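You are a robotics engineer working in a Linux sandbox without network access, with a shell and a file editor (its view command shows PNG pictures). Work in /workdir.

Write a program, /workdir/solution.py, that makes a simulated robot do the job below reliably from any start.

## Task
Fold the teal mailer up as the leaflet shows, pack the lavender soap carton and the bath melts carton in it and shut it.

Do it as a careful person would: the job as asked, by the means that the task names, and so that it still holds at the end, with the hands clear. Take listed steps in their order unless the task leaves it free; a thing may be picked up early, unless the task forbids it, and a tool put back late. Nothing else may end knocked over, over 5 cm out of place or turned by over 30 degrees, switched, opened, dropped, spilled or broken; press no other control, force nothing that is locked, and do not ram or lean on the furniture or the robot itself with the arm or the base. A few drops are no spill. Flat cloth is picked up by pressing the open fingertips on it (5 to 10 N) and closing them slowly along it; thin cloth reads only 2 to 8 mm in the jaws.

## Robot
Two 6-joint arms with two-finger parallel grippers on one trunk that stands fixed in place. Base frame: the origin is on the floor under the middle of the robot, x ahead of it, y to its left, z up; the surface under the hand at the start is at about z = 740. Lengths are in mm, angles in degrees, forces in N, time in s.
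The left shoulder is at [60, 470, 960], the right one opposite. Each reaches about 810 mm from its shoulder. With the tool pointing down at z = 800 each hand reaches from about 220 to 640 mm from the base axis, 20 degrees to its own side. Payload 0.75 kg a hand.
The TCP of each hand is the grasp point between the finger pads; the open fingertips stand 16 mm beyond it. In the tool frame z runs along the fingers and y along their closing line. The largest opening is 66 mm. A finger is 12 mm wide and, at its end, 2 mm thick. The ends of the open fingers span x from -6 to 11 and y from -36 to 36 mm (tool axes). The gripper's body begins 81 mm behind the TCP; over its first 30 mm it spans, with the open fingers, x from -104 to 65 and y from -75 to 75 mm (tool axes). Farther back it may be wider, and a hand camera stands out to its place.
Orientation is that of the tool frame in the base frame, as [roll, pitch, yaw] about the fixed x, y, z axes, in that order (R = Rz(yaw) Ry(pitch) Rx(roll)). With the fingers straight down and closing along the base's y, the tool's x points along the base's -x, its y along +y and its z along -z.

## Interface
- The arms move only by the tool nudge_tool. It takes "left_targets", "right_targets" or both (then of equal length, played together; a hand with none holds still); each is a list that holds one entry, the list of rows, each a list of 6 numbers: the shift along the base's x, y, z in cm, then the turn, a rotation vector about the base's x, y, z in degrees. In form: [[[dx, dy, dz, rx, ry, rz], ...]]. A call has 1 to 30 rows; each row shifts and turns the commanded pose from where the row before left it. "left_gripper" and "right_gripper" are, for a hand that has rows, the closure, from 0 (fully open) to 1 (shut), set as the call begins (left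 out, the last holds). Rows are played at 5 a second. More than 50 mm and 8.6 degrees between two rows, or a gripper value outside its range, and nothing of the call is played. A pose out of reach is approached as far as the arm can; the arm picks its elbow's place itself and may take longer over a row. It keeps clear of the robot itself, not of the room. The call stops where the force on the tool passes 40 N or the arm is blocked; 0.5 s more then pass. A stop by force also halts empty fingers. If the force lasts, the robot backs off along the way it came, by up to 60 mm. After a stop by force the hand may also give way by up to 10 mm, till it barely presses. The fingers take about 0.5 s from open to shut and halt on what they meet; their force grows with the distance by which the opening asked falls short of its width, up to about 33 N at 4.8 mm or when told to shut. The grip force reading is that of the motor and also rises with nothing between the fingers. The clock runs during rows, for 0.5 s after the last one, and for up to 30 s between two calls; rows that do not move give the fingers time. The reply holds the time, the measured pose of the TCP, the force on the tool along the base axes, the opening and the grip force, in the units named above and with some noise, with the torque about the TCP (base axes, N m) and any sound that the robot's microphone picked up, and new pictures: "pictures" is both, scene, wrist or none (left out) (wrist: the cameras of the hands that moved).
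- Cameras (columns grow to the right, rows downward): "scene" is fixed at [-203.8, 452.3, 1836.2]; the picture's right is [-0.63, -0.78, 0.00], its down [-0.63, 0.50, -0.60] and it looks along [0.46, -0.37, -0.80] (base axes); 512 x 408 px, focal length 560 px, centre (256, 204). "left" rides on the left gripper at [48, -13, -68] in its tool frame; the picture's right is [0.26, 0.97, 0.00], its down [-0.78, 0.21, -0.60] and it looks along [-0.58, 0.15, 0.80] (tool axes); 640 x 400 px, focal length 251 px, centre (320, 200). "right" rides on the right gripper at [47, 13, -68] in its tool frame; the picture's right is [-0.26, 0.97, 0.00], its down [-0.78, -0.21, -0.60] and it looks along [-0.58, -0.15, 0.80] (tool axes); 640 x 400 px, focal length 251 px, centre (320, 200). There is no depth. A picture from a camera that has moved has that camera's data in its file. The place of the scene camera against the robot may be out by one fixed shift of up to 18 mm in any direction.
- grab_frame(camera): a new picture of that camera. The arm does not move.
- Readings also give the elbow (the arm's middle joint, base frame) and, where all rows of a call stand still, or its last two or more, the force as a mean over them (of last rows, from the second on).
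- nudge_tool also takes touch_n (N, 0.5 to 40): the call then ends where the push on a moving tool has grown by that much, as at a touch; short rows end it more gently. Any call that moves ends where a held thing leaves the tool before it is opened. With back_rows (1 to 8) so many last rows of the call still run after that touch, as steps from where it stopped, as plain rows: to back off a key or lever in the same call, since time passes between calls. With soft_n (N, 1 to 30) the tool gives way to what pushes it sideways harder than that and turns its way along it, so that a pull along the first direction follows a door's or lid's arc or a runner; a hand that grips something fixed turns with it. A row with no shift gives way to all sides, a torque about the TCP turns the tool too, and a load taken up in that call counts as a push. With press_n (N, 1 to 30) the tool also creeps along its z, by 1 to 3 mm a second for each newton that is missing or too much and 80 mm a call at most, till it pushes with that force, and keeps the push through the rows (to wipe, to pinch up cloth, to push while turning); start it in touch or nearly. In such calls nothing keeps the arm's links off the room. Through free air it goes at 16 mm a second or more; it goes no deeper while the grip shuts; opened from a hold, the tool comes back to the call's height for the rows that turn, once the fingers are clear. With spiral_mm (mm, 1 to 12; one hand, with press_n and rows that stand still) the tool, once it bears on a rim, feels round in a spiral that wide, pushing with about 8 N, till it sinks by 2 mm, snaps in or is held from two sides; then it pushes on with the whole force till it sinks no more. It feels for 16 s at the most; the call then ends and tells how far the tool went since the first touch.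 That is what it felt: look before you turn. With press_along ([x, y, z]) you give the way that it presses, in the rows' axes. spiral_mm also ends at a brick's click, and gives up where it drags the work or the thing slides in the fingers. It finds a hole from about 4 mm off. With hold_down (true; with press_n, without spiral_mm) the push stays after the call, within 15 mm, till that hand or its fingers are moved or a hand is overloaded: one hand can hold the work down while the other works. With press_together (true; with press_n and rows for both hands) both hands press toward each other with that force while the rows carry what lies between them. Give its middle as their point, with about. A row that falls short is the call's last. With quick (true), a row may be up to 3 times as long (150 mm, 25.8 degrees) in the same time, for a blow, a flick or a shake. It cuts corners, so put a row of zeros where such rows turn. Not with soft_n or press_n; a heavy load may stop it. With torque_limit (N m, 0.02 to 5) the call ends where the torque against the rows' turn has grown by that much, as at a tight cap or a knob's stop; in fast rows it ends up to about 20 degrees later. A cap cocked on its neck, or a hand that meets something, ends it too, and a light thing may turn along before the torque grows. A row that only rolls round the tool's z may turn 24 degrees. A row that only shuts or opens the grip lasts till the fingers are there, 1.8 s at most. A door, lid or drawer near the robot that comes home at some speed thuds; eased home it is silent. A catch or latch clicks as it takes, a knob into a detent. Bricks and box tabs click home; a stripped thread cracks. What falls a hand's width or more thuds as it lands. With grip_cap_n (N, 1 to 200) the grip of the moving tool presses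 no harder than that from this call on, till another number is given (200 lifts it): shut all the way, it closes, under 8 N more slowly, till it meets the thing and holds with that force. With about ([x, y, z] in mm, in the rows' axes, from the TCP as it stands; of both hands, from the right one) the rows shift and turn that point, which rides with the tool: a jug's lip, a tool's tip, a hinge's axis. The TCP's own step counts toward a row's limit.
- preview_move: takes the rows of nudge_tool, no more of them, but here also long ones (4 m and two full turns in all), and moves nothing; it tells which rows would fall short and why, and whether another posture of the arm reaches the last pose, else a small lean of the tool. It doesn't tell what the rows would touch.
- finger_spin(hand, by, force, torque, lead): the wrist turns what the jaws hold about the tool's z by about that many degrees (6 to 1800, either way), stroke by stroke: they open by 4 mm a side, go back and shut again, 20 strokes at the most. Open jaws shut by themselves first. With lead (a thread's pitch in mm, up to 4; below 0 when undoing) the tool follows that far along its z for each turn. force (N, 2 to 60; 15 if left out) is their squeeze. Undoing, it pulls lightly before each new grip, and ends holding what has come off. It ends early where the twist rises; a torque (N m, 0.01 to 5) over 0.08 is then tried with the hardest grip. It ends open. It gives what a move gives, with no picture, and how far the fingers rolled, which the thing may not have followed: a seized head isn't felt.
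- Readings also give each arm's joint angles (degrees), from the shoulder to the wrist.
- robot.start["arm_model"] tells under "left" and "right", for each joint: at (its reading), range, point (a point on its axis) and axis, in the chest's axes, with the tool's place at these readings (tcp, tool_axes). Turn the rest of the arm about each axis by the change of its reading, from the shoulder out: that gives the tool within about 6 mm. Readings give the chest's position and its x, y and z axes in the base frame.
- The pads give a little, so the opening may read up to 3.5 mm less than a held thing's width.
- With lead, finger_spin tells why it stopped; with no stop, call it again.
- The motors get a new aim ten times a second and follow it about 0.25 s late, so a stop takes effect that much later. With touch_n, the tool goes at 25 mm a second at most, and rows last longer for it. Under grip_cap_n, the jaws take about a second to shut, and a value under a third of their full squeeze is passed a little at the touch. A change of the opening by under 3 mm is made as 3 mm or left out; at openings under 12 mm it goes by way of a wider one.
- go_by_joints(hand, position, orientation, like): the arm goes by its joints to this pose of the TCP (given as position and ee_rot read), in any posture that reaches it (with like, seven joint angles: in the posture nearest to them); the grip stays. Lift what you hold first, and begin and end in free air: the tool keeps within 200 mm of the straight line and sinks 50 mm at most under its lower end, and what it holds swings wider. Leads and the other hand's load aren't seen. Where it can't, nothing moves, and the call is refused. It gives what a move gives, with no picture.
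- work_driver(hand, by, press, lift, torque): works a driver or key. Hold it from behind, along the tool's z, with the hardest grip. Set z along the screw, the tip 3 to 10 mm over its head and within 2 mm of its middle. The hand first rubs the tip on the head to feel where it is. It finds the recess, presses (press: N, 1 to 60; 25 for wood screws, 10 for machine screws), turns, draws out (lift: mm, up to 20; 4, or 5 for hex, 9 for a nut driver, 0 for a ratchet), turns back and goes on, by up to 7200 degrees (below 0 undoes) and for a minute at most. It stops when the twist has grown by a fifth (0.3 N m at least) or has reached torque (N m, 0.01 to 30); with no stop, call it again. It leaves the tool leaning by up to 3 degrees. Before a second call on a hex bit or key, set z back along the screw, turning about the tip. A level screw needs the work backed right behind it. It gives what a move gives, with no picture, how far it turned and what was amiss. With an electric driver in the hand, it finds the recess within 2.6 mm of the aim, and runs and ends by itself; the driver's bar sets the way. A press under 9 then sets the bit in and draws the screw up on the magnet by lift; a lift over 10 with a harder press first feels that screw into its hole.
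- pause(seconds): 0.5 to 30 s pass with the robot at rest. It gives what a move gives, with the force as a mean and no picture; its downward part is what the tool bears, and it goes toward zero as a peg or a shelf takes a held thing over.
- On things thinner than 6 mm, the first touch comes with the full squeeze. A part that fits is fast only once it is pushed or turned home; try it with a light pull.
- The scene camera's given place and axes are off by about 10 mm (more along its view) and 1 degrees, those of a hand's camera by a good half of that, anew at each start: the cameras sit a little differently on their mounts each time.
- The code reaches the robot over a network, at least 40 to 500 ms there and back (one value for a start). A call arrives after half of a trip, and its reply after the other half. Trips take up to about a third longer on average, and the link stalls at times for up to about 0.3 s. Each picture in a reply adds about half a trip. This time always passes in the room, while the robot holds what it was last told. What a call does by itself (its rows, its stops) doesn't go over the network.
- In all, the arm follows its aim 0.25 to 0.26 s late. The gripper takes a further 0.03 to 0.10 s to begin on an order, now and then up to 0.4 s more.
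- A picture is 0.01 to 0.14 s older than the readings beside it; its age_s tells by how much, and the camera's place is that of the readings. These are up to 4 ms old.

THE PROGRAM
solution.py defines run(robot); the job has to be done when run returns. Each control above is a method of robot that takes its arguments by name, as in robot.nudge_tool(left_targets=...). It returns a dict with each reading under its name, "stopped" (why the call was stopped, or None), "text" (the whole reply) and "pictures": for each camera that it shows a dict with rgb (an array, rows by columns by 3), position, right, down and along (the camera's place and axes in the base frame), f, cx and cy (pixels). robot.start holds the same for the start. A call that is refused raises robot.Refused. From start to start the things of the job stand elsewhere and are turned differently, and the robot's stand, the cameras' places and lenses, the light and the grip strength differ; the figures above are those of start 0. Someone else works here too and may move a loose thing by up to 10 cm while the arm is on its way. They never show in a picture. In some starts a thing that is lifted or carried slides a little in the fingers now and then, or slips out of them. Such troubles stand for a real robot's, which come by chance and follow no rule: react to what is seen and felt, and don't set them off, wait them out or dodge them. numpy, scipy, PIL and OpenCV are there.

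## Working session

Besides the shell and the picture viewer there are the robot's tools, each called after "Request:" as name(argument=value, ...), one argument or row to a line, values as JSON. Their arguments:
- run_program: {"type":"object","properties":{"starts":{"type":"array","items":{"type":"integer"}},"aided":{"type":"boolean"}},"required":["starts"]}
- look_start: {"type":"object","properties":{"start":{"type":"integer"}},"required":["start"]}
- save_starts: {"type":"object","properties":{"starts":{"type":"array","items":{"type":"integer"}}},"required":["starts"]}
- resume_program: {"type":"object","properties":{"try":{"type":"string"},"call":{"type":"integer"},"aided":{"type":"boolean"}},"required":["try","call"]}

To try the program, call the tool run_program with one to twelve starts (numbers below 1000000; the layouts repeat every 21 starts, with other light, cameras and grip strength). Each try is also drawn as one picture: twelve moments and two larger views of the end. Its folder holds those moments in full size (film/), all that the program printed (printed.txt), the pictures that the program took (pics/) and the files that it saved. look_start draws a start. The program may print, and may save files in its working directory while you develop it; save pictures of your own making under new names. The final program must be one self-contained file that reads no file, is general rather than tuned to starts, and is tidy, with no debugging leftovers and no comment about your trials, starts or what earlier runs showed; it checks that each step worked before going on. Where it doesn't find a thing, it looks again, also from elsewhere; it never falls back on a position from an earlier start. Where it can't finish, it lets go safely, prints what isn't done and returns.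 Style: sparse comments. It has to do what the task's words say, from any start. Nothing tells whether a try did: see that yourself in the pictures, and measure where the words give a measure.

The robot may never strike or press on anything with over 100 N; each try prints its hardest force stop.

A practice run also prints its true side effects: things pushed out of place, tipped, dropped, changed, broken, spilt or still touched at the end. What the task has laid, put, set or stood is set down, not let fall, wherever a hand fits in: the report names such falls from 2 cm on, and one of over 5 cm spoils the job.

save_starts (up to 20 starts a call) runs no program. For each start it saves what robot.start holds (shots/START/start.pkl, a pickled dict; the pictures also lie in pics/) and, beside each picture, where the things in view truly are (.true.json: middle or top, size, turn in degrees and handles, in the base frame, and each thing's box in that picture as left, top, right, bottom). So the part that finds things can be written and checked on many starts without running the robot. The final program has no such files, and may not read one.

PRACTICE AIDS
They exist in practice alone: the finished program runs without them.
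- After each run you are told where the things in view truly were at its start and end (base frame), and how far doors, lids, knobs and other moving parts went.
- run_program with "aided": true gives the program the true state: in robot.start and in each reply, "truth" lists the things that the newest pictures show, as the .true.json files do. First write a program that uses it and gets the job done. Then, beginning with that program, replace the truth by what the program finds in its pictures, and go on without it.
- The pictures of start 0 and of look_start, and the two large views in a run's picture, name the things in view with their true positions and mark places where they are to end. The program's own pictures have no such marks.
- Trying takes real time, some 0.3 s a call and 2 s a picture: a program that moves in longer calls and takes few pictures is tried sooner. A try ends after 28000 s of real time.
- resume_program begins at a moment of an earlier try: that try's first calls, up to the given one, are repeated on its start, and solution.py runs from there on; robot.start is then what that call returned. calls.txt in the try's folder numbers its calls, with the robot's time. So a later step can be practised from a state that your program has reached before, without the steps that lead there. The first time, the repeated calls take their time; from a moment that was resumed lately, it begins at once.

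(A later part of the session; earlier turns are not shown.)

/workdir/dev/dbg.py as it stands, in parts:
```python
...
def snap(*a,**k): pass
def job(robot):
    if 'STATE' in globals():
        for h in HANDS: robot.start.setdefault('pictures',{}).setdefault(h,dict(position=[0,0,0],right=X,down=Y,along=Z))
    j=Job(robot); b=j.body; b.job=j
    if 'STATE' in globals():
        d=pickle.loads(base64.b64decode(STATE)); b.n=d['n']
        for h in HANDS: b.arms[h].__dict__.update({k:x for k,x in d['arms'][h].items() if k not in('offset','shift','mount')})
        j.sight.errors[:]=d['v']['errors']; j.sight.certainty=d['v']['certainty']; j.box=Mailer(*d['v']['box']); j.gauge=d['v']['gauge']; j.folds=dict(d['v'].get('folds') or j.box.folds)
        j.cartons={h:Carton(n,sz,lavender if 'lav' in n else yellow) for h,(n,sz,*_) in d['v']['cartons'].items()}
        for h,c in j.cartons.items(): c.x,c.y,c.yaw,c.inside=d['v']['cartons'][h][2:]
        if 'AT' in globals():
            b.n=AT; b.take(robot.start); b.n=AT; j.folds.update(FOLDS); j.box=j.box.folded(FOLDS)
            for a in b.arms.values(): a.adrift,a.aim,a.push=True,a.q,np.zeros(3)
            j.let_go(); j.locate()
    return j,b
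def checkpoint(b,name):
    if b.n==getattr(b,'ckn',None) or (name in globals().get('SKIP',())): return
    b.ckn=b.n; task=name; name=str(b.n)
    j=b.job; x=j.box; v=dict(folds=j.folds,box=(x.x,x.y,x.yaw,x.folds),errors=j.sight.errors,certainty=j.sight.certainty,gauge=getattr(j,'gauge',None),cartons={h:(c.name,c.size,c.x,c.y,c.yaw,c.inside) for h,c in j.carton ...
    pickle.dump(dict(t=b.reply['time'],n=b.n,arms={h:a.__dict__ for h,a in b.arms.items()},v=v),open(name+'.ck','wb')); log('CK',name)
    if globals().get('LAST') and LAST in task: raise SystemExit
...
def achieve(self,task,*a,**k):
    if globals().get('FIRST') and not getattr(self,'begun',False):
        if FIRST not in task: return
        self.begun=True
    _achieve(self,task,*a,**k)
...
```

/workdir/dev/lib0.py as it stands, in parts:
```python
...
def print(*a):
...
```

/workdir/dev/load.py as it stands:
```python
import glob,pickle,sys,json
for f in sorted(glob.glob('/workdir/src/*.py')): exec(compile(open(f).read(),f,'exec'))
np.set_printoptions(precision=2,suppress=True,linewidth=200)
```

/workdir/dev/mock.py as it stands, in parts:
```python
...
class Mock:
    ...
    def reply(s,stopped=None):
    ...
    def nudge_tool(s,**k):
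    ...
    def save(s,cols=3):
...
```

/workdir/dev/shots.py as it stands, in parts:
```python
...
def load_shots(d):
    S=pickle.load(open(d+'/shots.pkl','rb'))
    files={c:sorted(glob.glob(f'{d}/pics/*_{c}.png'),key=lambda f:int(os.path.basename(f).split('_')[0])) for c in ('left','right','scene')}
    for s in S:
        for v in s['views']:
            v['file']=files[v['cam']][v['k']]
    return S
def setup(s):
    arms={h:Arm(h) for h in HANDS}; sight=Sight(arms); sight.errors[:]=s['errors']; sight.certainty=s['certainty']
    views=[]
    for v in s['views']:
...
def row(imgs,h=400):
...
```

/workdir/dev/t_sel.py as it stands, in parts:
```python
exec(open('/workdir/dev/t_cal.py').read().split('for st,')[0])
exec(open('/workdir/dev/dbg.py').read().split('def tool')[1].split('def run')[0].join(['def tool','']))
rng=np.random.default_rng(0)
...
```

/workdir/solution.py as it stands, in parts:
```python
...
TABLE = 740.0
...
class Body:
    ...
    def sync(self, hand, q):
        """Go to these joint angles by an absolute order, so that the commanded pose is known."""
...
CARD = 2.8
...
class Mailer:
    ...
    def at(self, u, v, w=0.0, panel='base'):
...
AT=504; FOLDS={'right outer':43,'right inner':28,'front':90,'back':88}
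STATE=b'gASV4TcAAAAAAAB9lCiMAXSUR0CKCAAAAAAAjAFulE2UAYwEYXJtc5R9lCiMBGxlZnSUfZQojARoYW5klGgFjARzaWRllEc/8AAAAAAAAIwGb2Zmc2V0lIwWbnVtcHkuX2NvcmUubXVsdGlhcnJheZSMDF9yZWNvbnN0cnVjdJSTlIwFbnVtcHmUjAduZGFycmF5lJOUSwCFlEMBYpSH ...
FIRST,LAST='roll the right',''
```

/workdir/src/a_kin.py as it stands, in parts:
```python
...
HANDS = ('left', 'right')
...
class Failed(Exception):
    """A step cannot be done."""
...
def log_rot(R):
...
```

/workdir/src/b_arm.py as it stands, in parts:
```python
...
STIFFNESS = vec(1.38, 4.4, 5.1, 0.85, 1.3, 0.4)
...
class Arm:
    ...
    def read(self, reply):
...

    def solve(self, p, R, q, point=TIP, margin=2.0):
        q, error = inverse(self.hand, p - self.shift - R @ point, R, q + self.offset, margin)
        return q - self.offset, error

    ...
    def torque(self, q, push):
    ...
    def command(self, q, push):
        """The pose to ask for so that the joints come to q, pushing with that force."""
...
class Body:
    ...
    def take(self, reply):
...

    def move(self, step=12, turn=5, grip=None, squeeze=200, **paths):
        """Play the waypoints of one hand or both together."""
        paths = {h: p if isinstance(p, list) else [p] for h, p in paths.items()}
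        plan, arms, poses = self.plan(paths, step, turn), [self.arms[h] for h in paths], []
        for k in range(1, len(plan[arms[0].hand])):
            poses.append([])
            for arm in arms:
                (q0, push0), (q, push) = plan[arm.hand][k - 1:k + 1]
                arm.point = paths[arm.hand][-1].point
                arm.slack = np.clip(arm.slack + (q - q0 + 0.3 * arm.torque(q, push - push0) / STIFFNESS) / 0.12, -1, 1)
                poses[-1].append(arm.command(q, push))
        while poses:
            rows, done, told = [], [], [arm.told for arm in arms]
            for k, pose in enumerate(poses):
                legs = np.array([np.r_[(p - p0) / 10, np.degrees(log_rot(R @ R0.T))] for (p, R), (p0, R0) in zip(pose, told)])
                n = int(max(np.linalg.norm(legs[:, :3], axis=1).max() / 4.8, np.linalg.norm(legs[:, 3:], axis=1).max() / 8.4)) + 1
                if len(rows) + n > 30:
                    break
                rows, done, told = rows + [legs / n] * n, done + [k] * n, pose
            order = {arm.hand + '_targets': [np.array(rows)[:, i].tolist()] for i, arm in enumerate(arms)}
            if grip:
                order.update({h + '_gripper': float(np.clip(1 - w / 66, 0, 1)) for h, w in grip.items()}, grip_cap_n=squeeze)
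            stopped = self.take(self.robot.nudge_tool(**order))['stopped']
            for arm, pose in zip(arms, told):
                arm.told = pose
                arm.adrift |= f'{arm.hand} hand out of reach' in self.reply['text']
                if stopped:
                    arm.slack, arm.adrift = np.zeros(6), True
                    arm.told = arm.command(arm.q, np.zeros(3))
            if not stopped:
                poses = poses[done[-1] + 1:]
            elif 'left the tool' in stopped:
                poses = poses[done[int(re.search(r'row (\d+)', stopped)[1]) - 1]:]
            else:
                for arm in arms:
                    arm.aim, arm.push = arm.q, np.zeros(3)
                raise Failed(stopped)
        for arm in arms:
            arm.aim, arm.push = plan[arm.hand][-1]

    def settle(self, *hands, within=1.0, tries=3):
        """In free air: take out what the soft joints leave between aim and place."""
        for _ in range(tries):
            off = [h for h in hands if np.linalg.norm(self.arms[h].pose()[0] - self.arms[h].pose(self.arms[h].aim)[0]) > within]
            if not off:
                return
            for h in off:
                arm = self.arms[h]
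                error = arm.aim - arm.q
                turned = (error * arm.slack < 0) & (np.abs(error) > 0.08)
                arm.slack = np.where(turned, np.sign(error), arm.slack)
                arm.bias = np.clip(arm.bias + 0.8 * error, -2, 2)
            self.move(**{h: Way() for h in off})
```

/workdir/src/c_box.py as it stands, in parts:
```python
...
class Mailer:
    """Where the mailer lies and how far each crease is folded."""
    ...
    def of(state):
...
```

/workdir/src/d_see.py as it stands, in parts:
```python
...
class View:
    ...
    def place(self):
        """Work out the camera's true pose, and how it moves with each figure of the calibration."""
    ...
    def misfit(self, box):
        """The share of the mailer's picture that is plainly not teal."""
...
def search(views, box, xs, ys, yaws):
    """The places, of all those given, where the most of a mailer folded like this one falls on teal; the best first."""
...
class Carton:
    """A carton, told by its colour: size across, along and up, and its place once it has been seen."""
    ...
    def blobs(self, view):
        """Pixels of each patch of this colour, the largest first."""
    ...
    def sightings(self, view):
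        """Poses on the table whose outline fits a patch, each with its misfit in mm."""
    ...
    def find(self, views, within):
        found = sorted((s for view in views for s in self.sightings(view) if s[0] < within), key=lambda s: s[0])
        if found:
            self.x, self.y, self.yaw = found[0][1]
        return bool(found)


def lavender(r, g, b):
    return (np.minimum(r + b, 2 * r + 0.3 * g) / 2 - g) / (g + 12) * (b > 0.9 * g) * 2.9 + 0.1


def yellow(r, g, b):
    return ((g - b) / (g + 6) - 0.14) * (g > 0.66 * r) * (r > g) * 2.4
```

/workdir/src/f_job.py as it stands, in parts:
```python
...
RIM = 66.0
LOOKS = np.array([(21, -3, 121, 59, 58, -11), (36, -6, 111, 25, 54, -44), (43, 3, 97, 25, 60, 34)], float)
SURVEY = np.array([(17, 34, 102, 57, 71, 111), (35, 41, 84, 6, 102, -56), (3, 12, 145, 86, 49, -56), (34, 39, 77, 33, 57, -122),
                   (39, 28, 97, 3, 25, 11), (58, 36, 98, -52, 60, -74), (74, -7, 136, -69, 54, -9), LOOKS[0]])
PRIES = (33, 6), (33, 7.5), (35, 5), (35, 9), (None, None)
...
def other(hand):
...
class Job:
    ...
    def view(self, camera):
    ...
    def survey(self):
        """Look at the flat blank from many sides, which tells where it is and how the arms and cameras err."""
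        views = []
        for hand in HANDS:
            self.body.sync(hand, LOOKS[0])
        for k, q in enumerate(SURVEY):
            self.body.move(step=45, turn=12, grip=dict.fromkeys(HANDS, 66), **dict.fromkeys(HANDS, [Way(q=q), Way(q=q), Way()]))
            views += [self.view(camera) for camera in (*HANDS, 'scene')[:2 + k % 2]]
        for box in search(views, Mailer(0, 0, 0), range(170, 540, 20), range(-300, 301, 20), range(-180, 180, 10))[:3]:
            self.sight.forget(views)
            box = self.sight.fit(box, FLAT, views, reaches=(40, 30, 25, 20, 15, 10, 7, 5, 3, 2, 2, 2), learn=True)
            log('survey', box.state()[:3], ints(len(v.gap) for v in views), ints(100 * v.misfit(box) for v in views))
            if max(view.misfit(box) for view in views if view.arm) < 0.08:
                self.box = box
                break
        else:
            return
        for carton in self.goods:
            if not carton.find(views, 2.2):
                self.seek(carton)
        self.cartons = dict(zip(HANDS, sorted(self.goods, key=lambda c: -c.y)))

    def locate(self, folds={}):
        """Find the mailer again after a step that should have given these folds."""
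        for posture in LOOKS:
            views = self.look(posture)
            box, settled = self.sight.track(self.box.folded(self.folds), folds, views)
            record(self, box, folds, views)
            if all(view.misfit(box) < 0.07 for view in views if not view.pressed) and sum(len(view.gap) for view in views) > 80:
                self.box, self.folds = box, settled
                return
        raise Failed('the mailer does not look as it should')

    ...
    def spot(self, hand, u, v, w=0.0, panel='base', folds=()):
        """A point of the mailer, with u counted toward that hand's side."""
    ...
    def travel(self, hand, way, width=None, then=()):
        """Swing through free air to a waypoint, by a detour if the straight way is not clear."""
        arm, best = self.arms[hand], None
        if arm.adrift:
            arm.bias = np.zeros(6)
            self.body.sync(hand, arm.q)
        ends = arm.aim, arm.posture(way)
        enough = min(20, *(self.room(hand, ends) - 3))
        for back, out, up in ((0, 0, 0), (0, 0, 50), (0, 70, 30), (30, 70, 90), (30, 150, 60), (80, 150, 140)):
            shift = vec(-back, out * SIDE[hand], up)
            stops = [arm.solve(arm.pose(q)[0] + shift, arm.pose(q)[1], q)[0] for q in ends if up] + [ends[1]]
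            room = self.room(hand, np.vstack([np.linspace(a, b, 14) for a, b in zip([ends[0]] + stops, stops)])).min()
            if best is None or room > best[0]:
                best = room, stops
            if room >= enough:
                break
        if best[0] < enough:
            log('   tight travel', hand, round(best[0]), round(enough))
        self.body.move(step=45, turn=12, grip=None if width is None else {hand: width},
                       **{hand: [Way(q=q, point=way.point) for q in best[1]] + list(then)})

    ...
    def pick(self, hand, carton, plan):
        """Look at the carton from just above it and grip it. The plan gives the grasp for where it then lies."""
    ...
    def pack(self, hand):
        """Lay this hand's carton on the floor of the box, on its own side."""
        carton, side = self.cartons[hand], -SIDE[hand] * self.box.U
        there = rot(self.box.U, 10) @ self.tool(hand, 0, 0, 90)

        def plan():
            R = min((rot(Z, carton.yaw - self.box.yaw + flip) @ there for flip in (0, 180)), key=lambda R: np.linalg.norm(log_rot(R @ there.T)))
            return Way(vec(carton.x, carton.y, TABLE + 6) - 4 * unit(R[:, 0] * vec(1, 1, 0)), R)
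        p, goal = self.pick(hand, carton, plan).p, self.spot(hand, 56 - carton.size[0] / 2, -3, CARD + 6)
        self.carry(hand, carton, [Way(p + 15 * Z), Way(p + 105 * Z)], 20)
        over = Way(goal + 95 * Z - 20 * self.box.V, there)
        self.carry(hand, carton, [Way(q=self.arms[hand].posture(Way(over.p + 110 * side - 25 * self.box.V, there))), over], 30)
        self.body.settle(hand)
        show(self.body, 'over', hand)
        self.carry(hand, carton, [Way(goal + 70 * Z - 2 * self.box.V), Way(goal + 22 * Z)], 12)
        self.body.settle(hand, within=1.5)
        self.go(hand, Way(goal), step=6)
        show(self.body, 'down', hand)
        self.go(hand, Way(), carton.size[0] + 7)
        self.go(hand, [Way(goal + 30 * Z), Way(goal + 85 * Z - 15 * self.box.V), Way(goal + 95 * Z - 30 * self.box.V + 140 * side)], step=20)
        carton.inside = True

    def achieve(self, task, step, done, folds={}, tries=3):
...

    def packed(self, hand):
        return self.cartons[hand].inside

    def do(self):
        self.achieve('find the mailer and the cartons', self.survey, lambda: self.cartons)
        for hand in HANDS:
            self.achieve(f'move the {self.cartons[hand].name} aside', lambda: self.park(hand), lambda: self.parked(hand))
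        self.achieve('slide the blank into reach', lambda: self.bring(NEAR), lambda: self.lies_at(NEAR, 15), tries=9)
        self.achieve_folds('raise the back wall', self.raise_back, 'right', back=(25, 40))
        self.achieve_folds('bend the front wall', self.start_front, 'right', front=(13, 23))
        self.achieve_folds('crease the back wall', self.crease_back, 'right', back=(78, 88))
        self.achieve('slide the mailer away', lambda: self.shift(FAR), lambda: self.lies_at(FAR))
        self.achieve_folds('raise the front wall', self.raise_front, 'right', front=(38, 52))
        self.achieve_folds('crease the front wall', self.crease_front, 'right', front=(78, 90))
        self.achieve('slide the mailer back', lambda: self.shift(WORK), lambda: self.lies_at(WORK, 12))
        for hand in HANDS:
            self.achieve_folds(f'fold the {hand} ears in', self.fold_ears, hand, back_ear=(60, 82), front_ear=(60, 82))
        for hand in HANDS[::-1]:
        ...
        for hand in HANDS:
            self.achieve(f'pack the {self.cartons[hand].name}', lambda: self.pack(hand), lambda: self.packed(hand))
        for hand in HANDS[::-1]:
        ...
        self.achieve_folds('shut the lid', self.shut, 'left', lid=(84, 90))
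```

```bash
cd /workdir; cut -c1-190 runs/077_start11/log.txt | head -150
```

```text
   loc 0 [0.3 0.7 0.1] 205,182,179 mis 2,3,0 RW=6(8)
   loc 1 [1.3 1.1 0.2] 16,152,178 mis 3,0 RO=48(41)
#530 1096s over r:e1,-1,3 F-2,-3,2 | 409,9 -87.0  BW=84 FW=88 LBE=82 LFE=81 RBE=86 RFE=87 RIW=32 RLW=8 ROW=70 RWT=3 
#531 1097s over r:e1,0,1 F-1,-3,1 | 409,9 -87.0  RBE=90 RFE=90 ROW=90 
#532 1098s over r:e0,-1,0 F-1,-6,4 | 409,9 -87.0  RIW=43 RWT=11 
#533 1100s over r:e1,-2,-1 F-2,-3,8 | 409,9 -87.0  RIW=52 RWT=32 
#534 1101s over r:e1,-3,-3 F-1,-2,6 | 409,9 -87.0  RWT=59 
#535 1102s roll 108 w29.6 r:e1,-7,-5 F-2,-1,6 | 409,9 -87.0  RIW=49 ROW=88 RWT=90 
#536 1103s roll 122 w27.0 r:e2,-6,-4 F-2,0,5 | 409,9 -87.0  RWT=95 
#537 1104s roll 134 w31.2 r:e3,-5,-2 F-2,-2,2 | 409,9 -87.0  RIW=47 
#538 1106s roll 143 w37.2 r:e3,-4,0 F-2,-2,3 | 409,9 -87.0  RIW=50 
#539 1107s roll 150 w37.2 r:e3,-3,2 F-2,-2,3 | 409,9 -87.0  RIW=54 
#540 1108s shut w26.2 r:e4,-2,4 F-2,-4,5 | 409,9 -87.0  RIW=63 RWT=97 
#541 1110s shut w19.4 r:e4,0,3 F0,-4,2 | 409,9 -87.0  RIW=86 RWT=82 
   ! 542 stopped in row 1 (right hand): the held thing left the tool; the commanded pose is now the measured one
#545 1116s pinched w8.7 r:e1,-1,2 F-1,-1,1 | 409,10 -87.0  RIW=110 ROW=90 RWT=70 
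   ! 546 heard: click, click
#546 1118s drawn w9.1 r:e1,-1,6 F0,-1,17 | 409,10 -87.0  BW=86 RIW=100 RWT=80 
#547 1119s drawn w9.1 r:e2,-1,7 F0,-2,19 | 409,10 -87.0   
#549 1123s loose w11.8 r:e2,0,6 F1,1,0 | 409,10 -87.0   
#556 1132s seated 2 r:e0,0,-1 F1,1,18 | 409,10 -87.0  BW=88 RIW=93 RWT=88 
   loc 2 [ 1.4  0.3 -0.2] 152,172,150 mis 2,2,1 LI=-0(0) RO=91(90) RT=90(88) RI=90(92)
#564 1155s == roll the right side wall  | 409,9 -87.0  LBE=82 LFE=81 RBE=90 RFE=90 RIW=92 RLW=8 ROW=90 RWT=88 
CK 564
   loc 3 [ 2.9 -0.2  0.5] 136,10,161 mis 1,1 
   edge felt -16.1
#589 1206s pried 44 slip 7.1 floor 0.9 l:e6,-18,9 F-2,3,1 | 409,8 -87.0   
   loc 4 [ 2.1 -0.3  0.2] 132,10,163 mis 2,1 LT=-0 LI=-1
   edge felt -15.8
#610 1251s pried 44 slip 7.9 floor 1.0 l:e6,-19,9 F-2,3,1 | 409,9 -87.0   
   loc 5 [2.8 0.6 0.5] 126,9,166 mis 1,1 LT=-0 LI=-0
   edge felt -11.8
#630 1295s pried 46 slip 1.4 floor 0.9 l:e11,-14,12 F-2,3,1 | 409,9 -87.0   
   loc 6 [ 2.9 -0.3  0.5] 122,9,165 mis 1,1 LT=5 LI=-6
   edge felt -22.3
#650 1339s pried 46 slip 12.2 floor 1.1 l:e4,-25,7 F-2,3,1 | 408,11 -87.0   
   loc 7 [ 2.5 -0.1  0.1] 130,10,175 mis 2,1 LT=5 LI=-6
TROUBLE roll the left side wall Failed('the side flap does not come off the table')
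   loc 8 [1.5 0.5 0.9] 147,168,166 mis 1,2,0 LO=-0(0) LT=5(-0) LI=-6(0)
#663 1366s == roll the left side wall  | 408,5 -87.0  LBE=82 LFE=81 RFE=90 RIW=92 RLW=8 ROW=90 RWT=88 
   loc 9 [ 1.7 -0.2 -0.1] 129,10,155 mis 2,1 
   edge felt -3.0
#691 1421s pried 44 slip 6.7 floor 1.0 l:e8,-17,9 F-2,3,1 | 408,-1 -88.0   
   loc 10 [3.1 0.2 0.9] 124,11,181 mis 1,1 LT=5 LI=-5
   edge felt -1.7
#711 1465s pried 44 slip 9.8 floor 0.8 l:e4,-20,7 F-2,3,1 | 409,-3 -89.0   
   loc 11 [ 1.7 -0.   0.3] 129,6,126 mis 1,1 LT=5 LI=-6
   edge felt -1.6
#731 1509s pried 46 slip 6.1 floor 0.9 l:e7,-17,8 F-2,3,1 | 409,-3 -89.0   
   loc 12 [ 2.1 -0.3  0.5] 132,7,124 mis 1,1 LT=5 LI=-5
   edge felt -1.8
#752 1555s pried 46 slip 4.2 floor 0.9 l:e8,-16,10 F-1,5,2 | 411,-7 -91.0  LIW=49 LWT=15 
   loc 13 [ 0.8 -0.4  0.3] 150,5,115 mis 1,2 LT=14(4) LI=15
#762 1576s low l:e-1,0,15 F0,0,1 | 411,-7 -91.0  LIW=26 LWT=4 
#763 1578s up l:e5,3,14 F-3,2,1 | 411,-7 -91.0  LOW=2 
#764 1579s up l:e5,4,9 F2,1,-3 | 411,-7 -91.0  LIW=31 LOW=8 LWT=7 
#765 1580s up l:e4,6,5 F2,0,-3 | 411,-7 -91.0  LOW=20 
#766 1582s up l:e5,6,4 F0,3,-3 | 411,-7 -91.0  LFE=82 LIW=37 LOW=36 LWT=10 
#767 1583s up l:e8,7,3 F0,1,-3 | 411,-7 -91.0  LBE=85 LFE=85 LIW=41 LOW=50 LWT=12 
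#768 1584s up l:e9,9,3 F-2,3,2 | 411,-7 -91.0  LBE=87 LFE=87 LIW=45 LOW=68 
#770 1589s let go l:e1,-1,13 F0,0,2 | 411,-7 -91.0  LBE=83 LFE=82 LIW=26 LOW=34 LWT=4 
   loc 14 [ 1.2 -1.   0.4] 154,5,77 mis 2,7 LO=32(34) LT=14(4)
#777 1604s over l:e3,8,2 F-3,4,1 | 411,-7 -91.0  LBE=87 LFE=87 LIW=35 LOW=63 LWT=8 
#778 1606s over l:e4,7,3 F-2,3,1 | 411,-7 -91.0  LBE=89 LFE=89 LOW=83 
#779 1607s over l:e1,5,1 F-1,4,4 | 411,-7 -91.0  LOW=90 
#780 1608s over l:e1,6,3 F-1,3,8 | 411,-7 -91.0  LIW=44 LWT=14 
#781 1609s over l:e1,7,4 F-2,1,10 | 411,-7 -91.0  LIW=52 LWT=24 
#782 1610s roll 108 w29.6 l:e2,14,1 F-5,3,12 | 411,-7 -91.0  LIW=48 LOW=83 LWT=73 
#783 1612s roll 122 w27.4 l:e2,11,3 F-4,1,10 | 411,-7 -91.0  LOW=87 LWT=84 
#784 1613s roll 134 w31.9 l:e4,13,2 F-3,1,4 | 411,-7 -91.0  LIW=53 LOW=89 LWT=98 
#785 1614s roll 143 w37.2 l:e5,15,3 F-2,1,3 | 411,-7 -91.0  LIW=60 
#786 1615s roll 150 w37.2 l:e4,14,4 F-2,1,3 | 411,-7 -91.0  LIW=63 
#787 1617s shut w28.5 l:e3,7,10 F-2,1,4 | 411,-6 -91.0   
#788 1618s shut w21.7 l:e1,2,8 F0,-2,0 | 409,-5 -90.0  LIW=68 LWT=94 
   ! 789 stopped in row 1 (left hand): the held thing left the tool; the commanded pose is now the measured one
#792 1624s pinched w15.6 l:e5,1,4 F1,1,3 | 411,-5 -91.0  LIW=96 LWT=75 
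#793 1625s drawn w16.0 l:e4,1,7 F1,-1,16 | 411,-5 -91.0   
#794 1627s drawn w16.3 l:e5,1,12 F-2,4,21 | 411,-5 -91.0   
#796 1630s loose w13.7 l:e5,1,12 F-1,2,1 | 411,-5 -91.0  LIW=104 LWT=70 
#799 1634s pinched w8.7 l:e3,4,0 F0,1,0 | 412,-5 -91.0  LIW=109 
   ! 800 heard: click, click
#800 1636s drawn w8.7 l:e2,3,4 F0,2,21 | 411,-6 -91.0  LIW=100 LWT=80 
#801 1638s drawn w8.7 l:e2,3,10 F-1,3,23 | 412,-6 -91.0   
#803 1641s loose w11.8 l:e3,1,8 F-1,3,4 | 412,-7 -91.0   
#815 1657s seated 4 l:e-2,2,-1 F2,-3,10 | 411,0 -91.0   
   loc 15 [ 1.2 -0.6  0.5] 165,105,137 mis 1,2,0 LO=90(90) LT=90(80) LI=90(99) LW=1(0)
#823 1680s == roll the left side wall  | 410,1 -91.0  FW=89 LBE=90 LFE=90 LIW=99 LOW=90 LWT=80 RBE=90 RIW=92 RLW=8 ROW=90 RWT=88 
CK 823
   carton [351.6 408.9 131.6] [ 0.5 -0.8 -0.2]
#832 1700s gripped 51.7 l:e0,-1,1 F1,0,2 | 410,1 -91.0   
#836 1711s over l:e-1,0,0 F-4,4,-1 | 410,1 -91.0   
#838 1714s down l:e1,1,1 F-4,5,7 | 411,0 -91.0   
   loc 16 [ 1.3 -0.4  0.4] 168,112,120 mis 5,6,0 LT=90(80)
#844 1726s == pack the lavender soap carton  | 411,0 -91.0  FW=89 LIW=99 LOW=90 LWT=80 RBE=90 RFE=90 RIW=92 RLW=8 ROW=90 RWT=88 
CK 844
   carton [ 352.7 -470.    49.6] [ -5.6  -5.8 -10.3]
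#856 1750s gripped 0.0 r:e5,5,14 F0,0,0 | 411,0 -91.0   
   carton [ 407.7 -540.6   46.1] [ 49.9 -76.2  -9.3]
   carton [ 408.6 -537.6   47.8] [ -4.9  -0.5 -10.7]
#876 1777s gripped 8.7 r:e3,-3,14 F-1,-1,4 | 411,0 -91.0   
   carton [ 425.1 -522.    46. ] [  7.8  15.7 -13.3]
   carton [ 425.1 -522.1   46.1] [ -8.2  -4.3 -12.4]
#895 1801s gripped 0.0 r:e4,0,14 F-1,0,1 | 411,0 -91.0   
TROUBLE pack the bath melts carton Failed('the bath melts carton could not be gripped')
   loc 17 [ 1.2 -0.5  0.4] 168,114,123 mis 5,6,0 LT=90(80)
#901 1810s == pack the bath melts carton  | 411,0 -91.0  FW=89 LFE=90 LIW=99 LOW=90 LWT=80 RBE=90 RFE=90 RIW=92 RLW=8 ROW=90 RWT=88 
   carton [ 408.4 -536.9   46. ] [-22.1 -18.   -9.8]
   carton [ 408.5 -537.    45.9] [ -6.4  -1.3 -11. ]
#918 1839s gripped 0.0 r:e4,2,14 F-2,1,1 | 411,0 -91.0   
   carton [ 387.2 -559.3   46.4] [-30.  -25.8 -12. ]
   carton [ 386.  -559.9   46.6] [ -9.4  -2.1 -12.6]
#937 1864s gripped 0.0 r:e5,3,15 F0,0,1 | 411,0 -91.0   
   carton [ 386.  -559.9   46.5] [ -7.2  -0.1 -12.9]
#951 1884s gripped 0.8 r:e6,3,15 F-1,1,1 | 411,0 -91.0   
TROUBLE pack the bath melts carton Failed('the bath melts carton could not be gripped')
   loc 18 [ 1.2 -0.4  0.4] 167,120,123 mis 5,6,0 LT=90(80)
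#957 1893s == pack the bath melts carton  | 411,0 -91.0  FW=89 LFE=90 LIW=99 LOW=90 LWT=80 RBE=90 RFE=90 RIW=92 RLW=8 ROW=90 RWT=88 
   carton [ 376.1 -567.6   47.1] [-18.7  -8.8 -13.7]
   carton [ 376.7 -568.1   47.3] [ -9.7  -6.7 -13.2]
#974 1921s gripped 0.0 r:e8,3,16 F0,1,0 | 411,0 -91.0   
   carton [ 375.9 -568.1   47.2] [-12.   -1.4 -15.7]
#988 1942s gripped 0.0 r:e7,2,14 F0,0,1 | 411,0 -91.0   
   carton [ 378.5 -570.    39.6] [ -4.5  -3.7 -12.7]
#1002 1962s gripped 0.0 r:e4,3,14 F-2,0,4 | 411,0 -91.0   
   carton [ 399.4 -555.1   33. ] [ 12.1  10.3 -11.3]
#1016 1983s gripped 0.0 r:e7,4,14 F0,0,2 | 411,0 -91.0   
TROUBLE pack the bath melts carton Failed('the bath melts carton could not be gripped')
   loc 19 [ 1.2 -0.5  0.4] 167,107,123 mis 4,6,0 LT=90(80)
#1022 1992s == pack the bath melts carton  | 411,0 -91.0  FW=89 LIW=99 LOW=90 LWT=80 RBE=90 RFE=90 RIW=92 RLW=8 ROW=90 RWT=88 
EXC Failed(Failed('the bath melts carton could not be gripped')) main:1657 do:1507 achieve:1654 achieve:1471
```

```bash
cd /workdir && python3 - <<'E'
s=open('src/b_arm.py').read()
a=s.index("    def move(self, step=12"); b=s.index("    def settle(self")
s=s[:a]+'''    def move(self, step=12, turn=5, grip=None, squeeze=200, **paths):
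        """Play the waypoints of one hand or both together."""
        paths = {h: p if isinstance(p, list) else [p] for h, p in paths.items()}
        plan, poses = self.plan(paths, step, turn), []
        for rows in zip(*(zip(plan[h], plan[h][1:]) for h in paths)):
            poses.append({h: arm.told for h, arm in self.arms.items()})
            for h, ((q0, push0), (q, push)) in zip(paths, rows):
                arm = self.arms[h]
                arm.point = paths[h][-1].point
                arm.slack = np.clip(arm.slack + (q - q0 + 0.3 * arm.torque(q, push - push0) / STIFFNESS) / 0.12, -1, 1)
                poses[-1][h] = arm.command(q, push)
        self.play(poses, list(paths), {'grip_cap_n': squeeze, **{h + '_gripper': 1 - w / 66 for h, w in grip.items()}} if grip else {})
        for h in paths:
            self.arms[h].aim, self.arms[h].push = plan[h][-1]

    def play(self, poses, hands, order):
        """Send the poses as rows. Any stop sets both hands' commands back to where the hands are."""
        while poses:
            rows, done, told = [], [], {h: self.arms[h].told for h in hands}
            for k, pose in enumerate(poses):
                legs = np.array([np.r_[(pose[h][0] - told[h][0]) / 10, np.degrees(log_rot(pose[h][1] @ told[h][1].T))] for h in hands])
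                n = int(max(np.linalg.norm(legs[:, :3], axis=1).max() / 4.8, np.linalg.norm(legs[:, 3:], axis=1).max() / 8.4)) + 1
                if len(rows) + n > 30:
                    break
                rows, done, told = rows + [legs / n] * n, done + [k] * n, pose
            targets = {h + '_targets': [np.array(rows)[:, i].tolist()] for i, h in enumerate(hands)}
            stopped = self.take(self.robot.nudge_tool(**targets, **order))['stopped']
            for h, arm in self.arms.items():
                arm.told = told.get(h, arm.told)
                arm.adrift |= bool(stopped) or f'{h} hand out of reach' in self.reply['text']
                if stopped:
                    arm.slack = np.zeros(6)
                    arm.told = arm.command(arm.q, np.zeros(3))
            if not stopped:
                poses = poses[done[-1] + 1:]
            elif 'left the tool' in stopped:
                poses, hands = poses[done[int(re.search(r'row (\\d+)', stopped)[1]) - 1]:], HANDS
            else:
                for arm in self.arms.values():
                    arm.aim, arm.push = arm.q, np.zeros(3)
                raise Failed(stopped)

'''+s[b:]
s=s.replace("""            off = [h for h in hands if np.linalg.norm(self.arms[h].pose()[0] - self.arms[h].pose(self.arms[h].aim)[0]) > within]""","""            off = [h for h in hands if self.arms[h].miss() > within]""")
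s=s.replace("""    def solve(self, p, R, q""","""    def miss(self):
        return np.linalg.norm(self.pose()[0] - self.pose(self.aim)[0])

    def solve(self, p, R, q""")
open('src/b_arm.py','w').write(s)

s=open('src/f_job.py').read()
s=s.replace("""        if arm.adrift:
            arm.bias = np.zeros(6)""","""        if arm.adrift or arm.miss() > 8:
            arm.bias = np.zeros(6)""")
s=s.replace("""            if all(view.misfit(box) < 0.07 for""","""            allowed = 0.08 + 0.05 * sum(carton.inside for carton in self.goods)
            if all(view.misfit(box) < allowed for""")
open('src/f_job.py','w').write(s)
E
grep -n "width" src/f_job.py | grep -n "66\|min(" | head -5
python3 - <<'E'
exec(open('/workdir/dev/shots.py').read())
S=load_shots('/workdir/runs/077_start11')
sight,views=setup(S[16]); box=Mailer.of(S[16]['fit'])
c=Carton('lav',(52,76,19),lavender)
for v in views: print([(round(a,1),(np.r_[b[:2]-(box.x,box.y),0]@box.R)[:2],round(b[2])) for a,b in c.sightings(v)],[len(b) for b in c.blobs(v)])
Image.fromarray(row([v.raw for v in views],340)).save('/workdir/tmp/m.png')
E
```

```text
7:157:            self.go(hand, Way(), min(arm.width + 14, 66))
42:666:            show(self.body, f'gripped {arm.width}', hand)Traceback (most recent call last):
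  File "<stdin>", line 2, in <module>
  File "<string>", line 11, in load_shots
IndexError: list index out of range
```

View /workdir/tmp/m.png

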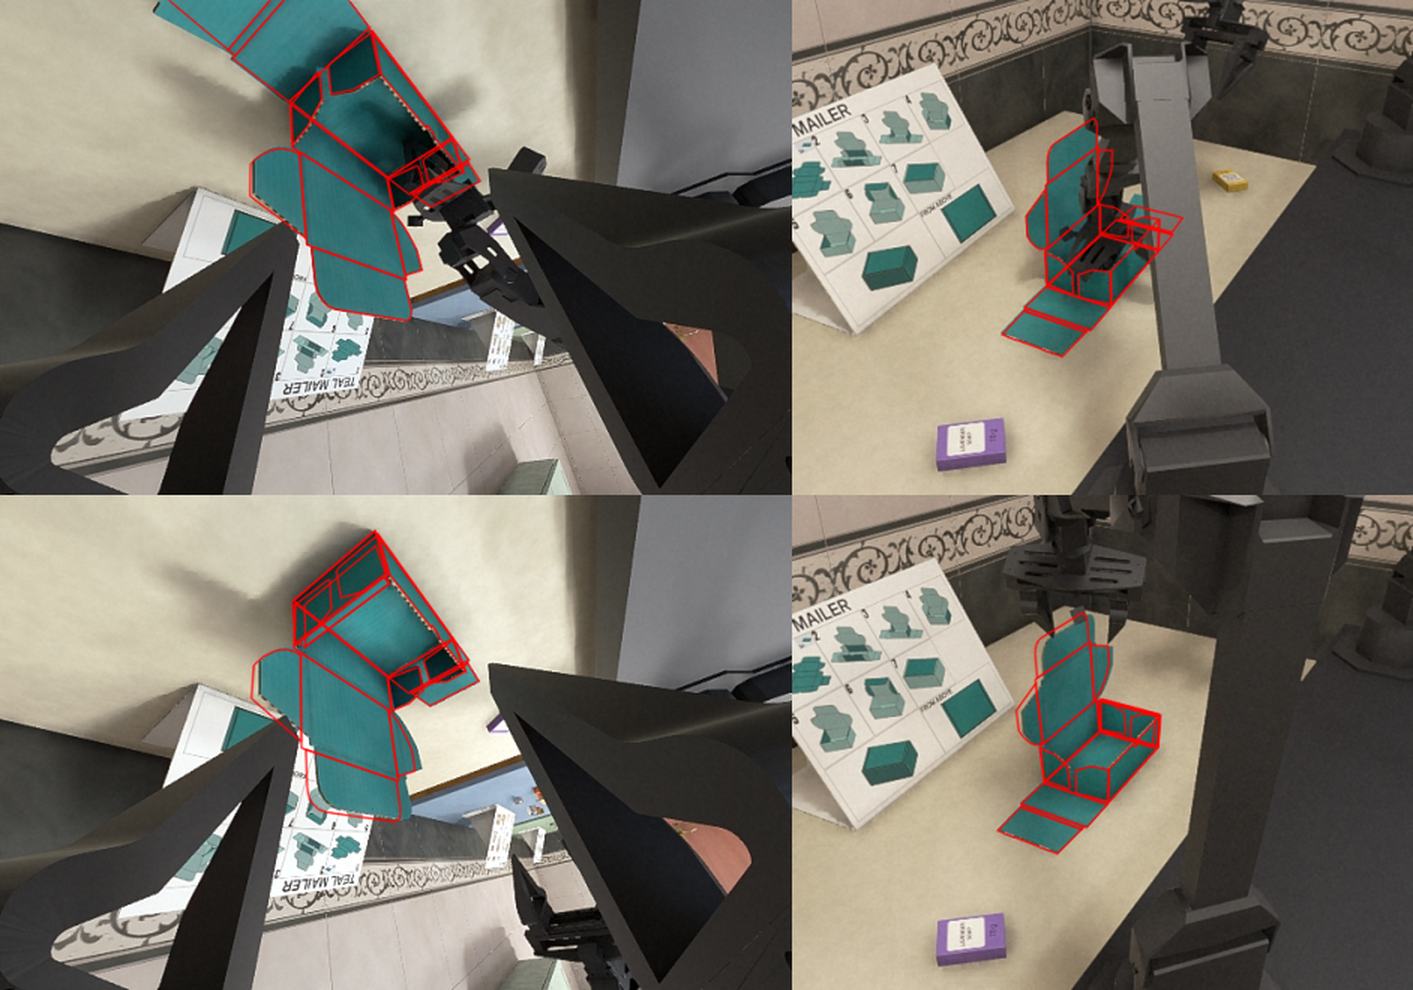

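```bash
cd /workdir && python3 - <<'E'
s=open('dev/shots.py').read()
s=s.replace("""    for s in S:
        for v in s['views']:
            v['file']=files[v['cam']][v['k']]
""","""    off={}
    for s in S:
        for v in s['views']:
            c=v['cam']
            if c not in off: off[c]=[k for k,f in enumerate(files[c][:v['k']+400]) if abs(k-v['k'])<3 and np.array(Image.open(f).convert('RGB')).sum()==v['sum']][0]-v['k']
            v['file']=files[c][v['k']+off[c]]
""")
open('dev/shots.py','w').write(s)
E
python3 - <<'E'
exec(open('/workdir/dev/shots.py').read())
S=load_shots('/workdir/runs/077_start11')
sight,views=setup(S[16]); box=Mailer.of(S[16]['fit'])
c=Carton('lav',(52,76,19),lavender)
for v in views: print([(round(a,1),(np.r_[b[:2]-(box.x,box.y),0]@box.R)[:2],round(b[2])) for a,b in c.sightings(v)],[len(b) for b in c.blobs(v)])
Image.fromarray(row([v.raw for v in views],340)).save('/workdir/tmp/m.png')
E
```

```text
[(np.float64(16.2), array([-1.08, -3.41]), 18), (np.float64(18.9), array([ 0.73, 65.15]), 38)] [496, 173]
[(np.float64(1.2), array([-39.11,   3.13]), 92)] [909]
[(np.float64(26.5), array([ 36.08, -28.69]), -4)] [70]
```

View /workdir/tmp/m.png

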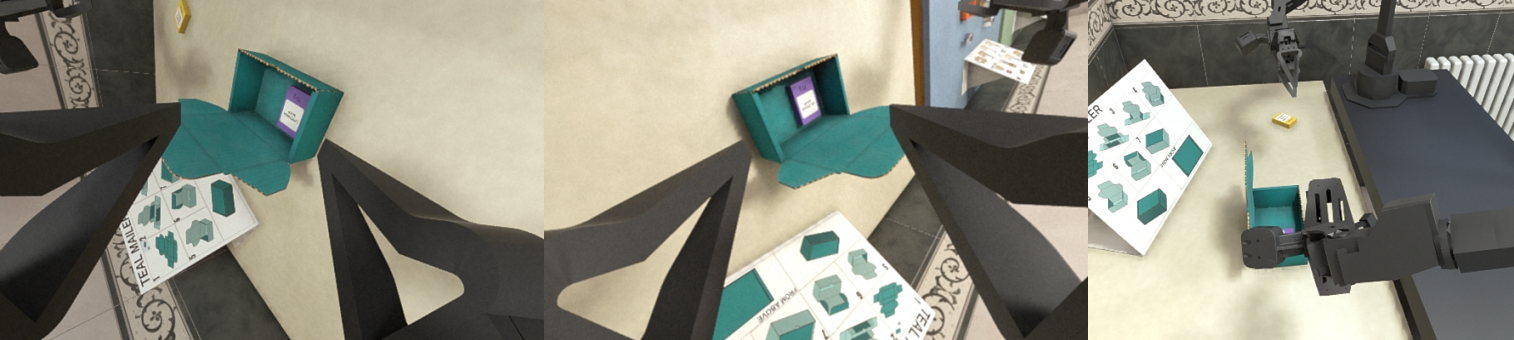

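```bash
cd /workdir && python3 - <<'E'
s=open('src/d_see.py').read()
s=s.replace('''        return bool(found)

''','''        return bool(found)

    def lies_in(self, box, views):
        """Is its colour seen low inside the box? If so, that is its place."""
        points = []
        for view in views:
            for rays in map(view.rays, self.blobs(view)):
                points += list(view.eye + rays * (TABLE + CARD + self.size[2] - view.eye[2]) / rays[:, 2:])
        points = np.array([p for p in points if np.all(np.abs((p - box.at(0, 0)) @ box.R) < (88, 60, 99))])
        self.inside = len(points) > 250
        if self.inside:
            self.x, self.y, _ = points.mean(0)
        return self.inside

''',1)
open('src/d_see.py','w').write(s)

s=open('src/f_job.py').read()
s=s.replace("LOOKS = np.array([(21, -3, 121, 59, 58, -11), (36, -6, 111, 25, 54, -44), (43, 3, 97, 25, 60, 34)], float)","LOOKS = np.array([(36, -6, 111, 25, 54, -44), (21, -3, 121, 59, 58, -11), (43, 3, 97, 25, 60, 34)], float)")
s=s.replace("(74, -7, 136, -69, 54, -9), LOOKS[0]])","(74, -7, 136, -69, 54, -9), LOOKS[1]])")
s=s.replace("self.body.sync(hand, LOOKS[0])","self.body.sync(hand, LOOKS[1])")
s=s.replace('''            allowed = 0.08 + 0.05 * sum(carton.inside for carton in self.goods)
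''','''            packing = min(box.folds[hand + ' outer'] for hand in HANDS) > 80 and box.folds['lid'] < 30
            allowed = 0.08 + 0.06 * sum(packing and carton.lies_in(box, views) for carton in self.goods)
''')
s=s.replace("""        carton.inside = True
""","")
s=s.replace("""    def packed(self, hand):
        return self.cartons[hand].inside

""","")
s=s.replace("lambda: self.packed(hand))","lambda: self.cartons[hand].inside)")
s=s.replace("""        p, goal = self.pick(hand, carton, plan).p, self.spot(hand, 56 - carton.size[0] / 2, -3, CARD + 6)
""","""        p, goal = self.pick(hand, carton, plan).p, self.spot(hand, 56 - carton.size[0] / 2, -3, CARD + 6)
        first = self.cartons[other(hand)]
        if first.inside and (goal - (first.x, first.y, 0)) @ side < 45:
            goal = goal + first.size[2] * Z
""")
open('src/f_job.py','w').write(s)

s=open('dev/dbg.py').read()
s=s.replace("""def job(robot):
""","""def job(robot):
    for t,g in globals().get('PLANS',{}).items():
        if abs(robot.start['time']-t)<0.2: globals().update(g)
""")
s=s.replace("v=dict(folds=j.folds,","v=dict(task=task,folds=j.folds,")
s=s.replace("""        for h,c in j.cartons.items(): c.x,c.y,c.yaw,c.inside=d['v']['cartons'][h][2:]
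""","""        for h,c in j.cartons.items(): c.x,c.y,c.yaw,c.inside=d['v']['cartons'][h][2:]
        j.goods=tuple(j.cartons.values())
""")
s=s.replace("""        if FIRST not in task: return
""","""        if FIRST.startswith('>'):
            self.begun=FIRST[1:] in task; return
        if FIRST not in task: return
""")
s=s.replace("""        if 'AT' in globals():
""","""        b.ckn=b.n
        if globals().get('AT'):
""")
open('dev/dbg.py','w').write(s)
E
cat > dev/plan.py <<'E'
# plan.py [last=TEXT] TRY:CALL[:FIRST[:CK[:FOLDS]]] ...   builds solution.py for fresh starts and for these resumes
import sys,glob,pickle,base64,ast
src=''.join(open(f).read() for f in sorted(glob.glob('/workdir/src/*.py'))+['/workdir/dev/dbg.py']); plans={}; last=''
for a in sys.argv[1:]:
    if a.startswith('last='): last=a[5:]; continue
    if a.startswith('extra='): src+=open(a[6:]).read(); continue
    t,call,first,ck,folds=(a.split(':',4)+['']*3)[:5]
    time=[float(l.split()[1]) for l in open(f'/workdir/runs/{t}/calls.txt') if l.split()[0]==call][0]
    d=open(f'/workdir/runs/{ck or t+"/"+call}.ck','rb').read()
    plans[time]=dict(STATE=base64.b64encode(d),FIRST=first or '>'+pickle.loads(d)['v']['task'],AT=int(call) if ck else None,FOLDS=eval(folds or '{}'))
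    print(t,call,time,plans[time]['FIRST'])
src+=f'\nLAST={last!r}\nPLANS={plans!r}\n'; ast.parse(src); open('/workdir/solution.py','w').write(src)
E
python3 dev/plan.py '077_start11:844:pack the bath:077_start11/844'
```

```text
077_start11 844 1727.1 pack the bath
```

Request:
resume_program(
  try="077_start11",
  call=844,
  aided=true,
)

```text
start 11: the program ran to its end; ended at 2049 s after 153 calls; force stops 0; side effects: none; picture: runs/078_start11/film.png
truly, at the start (base frame, mm): teal mailer middle [346.0, -169.0, 741.0], turned -109.0 degrees; lavender soap carton middle [397.0, 188.0, 749.0], turned -5.0 degrees; teal mailer inside top [350.0, -170.0, 743.0], turned -109.0 degrees; bath melts carton middle [397.0, -433.0, 749.0], turned 5.0 degrees; teal mailer left front ear middle [301.0, -32.0, 741.0], turned to -0.0 degrees (shut 90.0, open 0.0); teal mailer left outer wall middle [386.0, -51.0, 741.0], turned to -0.0 degrees (shut 90.0, open 0.0); teal mailer left wall top middle [398.0, -18.0, 741.0], turned to 0.0 degrees (shut 90.0, open 0.0); teal mailer left inner wall middle [409.0, 15.0, 741.0], turned to 0.0 degrees (shut 90.0, open 0.0); teal mailer front wall middle [263.0, -140.0, 741.0], turned to 0.0 degrees (shut 90.0, open 0.0); teal mailer left back ear middle [465.0, -88.0, 741.0], turned to 0.0 degrees (shut 90.0, open 0.0); teal mailer back wall middle [429.0, -198.0, 741.0], turned to -0.0 degrees (shut 90.0, open 0.0); teal mailer right front ear middle [226.0, -249.0, 741.0], turned to -0.0 degrees (shut 90.0, open 0.0); teal mailer right inner wall middle [282.0, -352.0, 741.0], turned to 0.0 degrees (shut 90.0, open 0.0); teal mailer right wall top middle [294.0, -320.0, 741.0], turned to 0.0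 degrees (shut 90.0, open 0.0); teal mailer right back ear middle [390.0, -306.0, 741.0], turned to 0.0 degrees (shut 90.0, open 0.0); teal mailer right outer wall middle [305.0, -287.0, 741.0], turned to -0.0 degrees (shut 90.0, open 0.0)
truly, at the end (base frame, mm): teal mailer middle [415.0, -1.0, 741.0], turned -91.0 degrees; lavender soap carton middle [419.0, 29.0, 752.0], turned -91.0 degrees; teal mailer inside top [419.0, -1.0, 743.0], turned -91.0 degrees; bath melts carton middle [418.0, -34.0, 752.0], turned -91.0 degrees; teal mailer right lid wing middle [448.0, -81.0, 860.0], turned to 97.6 degrees (shut 90.0, open 0.0); teal mailer left lid wing middle [450.0, 77.0, 860.0], turned to 97.7 degrees (shut 90.0, open 0.0); teal mailer tuck flap middle [447.0, -2.0, 923.0], turned to 73.1 degrees (shut 90.0, open 0.0); teal mailer left wall top middle [416.0, 89.0, 805.0], turned to 81.3 degrees (shut 90.0, open 0.0); teal mailer right wall top middle [414.0, -92.0, 805.0], turned to 88.1 degrees (shut 90.0, open 0.0); teal mailer left outer wall middle [416.0, 92.0, 773.0], turned to 89.6 degrees (shut 90.0, open 0.0); teal mailer left inner wall middle [416.0, 85.0, 775.0], turned to 98.0 degrees (shut 90.0, open 0.0); teal mailer right outer wall middle [414.0, -95.0, 773.0], turned to 89.6 degrees (shut 90.0, open 0.0); teal mailer right inner wall middle [414.0, -88.0, 774.0], turned to 91.3 degrees (shut 90.0, open 0.0); teal mailer lid middle [472.0, -2.0, 859.0], turned to -1.3 degrees (shut 90.0, open 0.0); teal mailer front wall middle [358.0, -1.0, 773.0], turned to 89.5 degrees (shut 90.0, open 0.0); teal mailer back wall middle [471.0, -2.0, 773.0], turned to 90.2 degrees (shut 90.0, open 0.0)
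truly, parts that move: teal mailer left front ear turns from 90 (shut) to 0 (open) degrees: -0 at the start, -0 to 90 on the way, 89.5 at the end; teal mailer left outer wall turns from 90 (shut) to 0 (open) degrees: -0 at the start, -0 to 90.4 on the way, 89.6 at the end; teal mailer left wall top turns from 90 (shut) to 0 (open) degrees: 0 at the start, -0.5 to 98.3 on the way, 81.3 at the end; teal mailer left inner wall turns from 90 (shut) to 0 (open) degrees: 0 at the start, -0.4 to 109.5 on the way, 98 at the end; teal mailer front wall turns from 90 (shut) to 0 (open) degrees: 0 at the start, 0 to 89.5 on the way, 89.5 at the end; teal mailer left back ear turns from 90 (shut) to 0 (open) degrees: 0 at the start, 0 to 90 on the way, 89.5 at the end; teal mailer back wall turns from 90 (shut) to 0 (open) degrees: -0 at the start, -0 to 91.2 on the way, 90.2 at the end; teal mailer right front ear turns from 90 (shut) to 0 (open) degrees: -0 at the start, -0 to 90.1 on the way, 89.5 at the end
```

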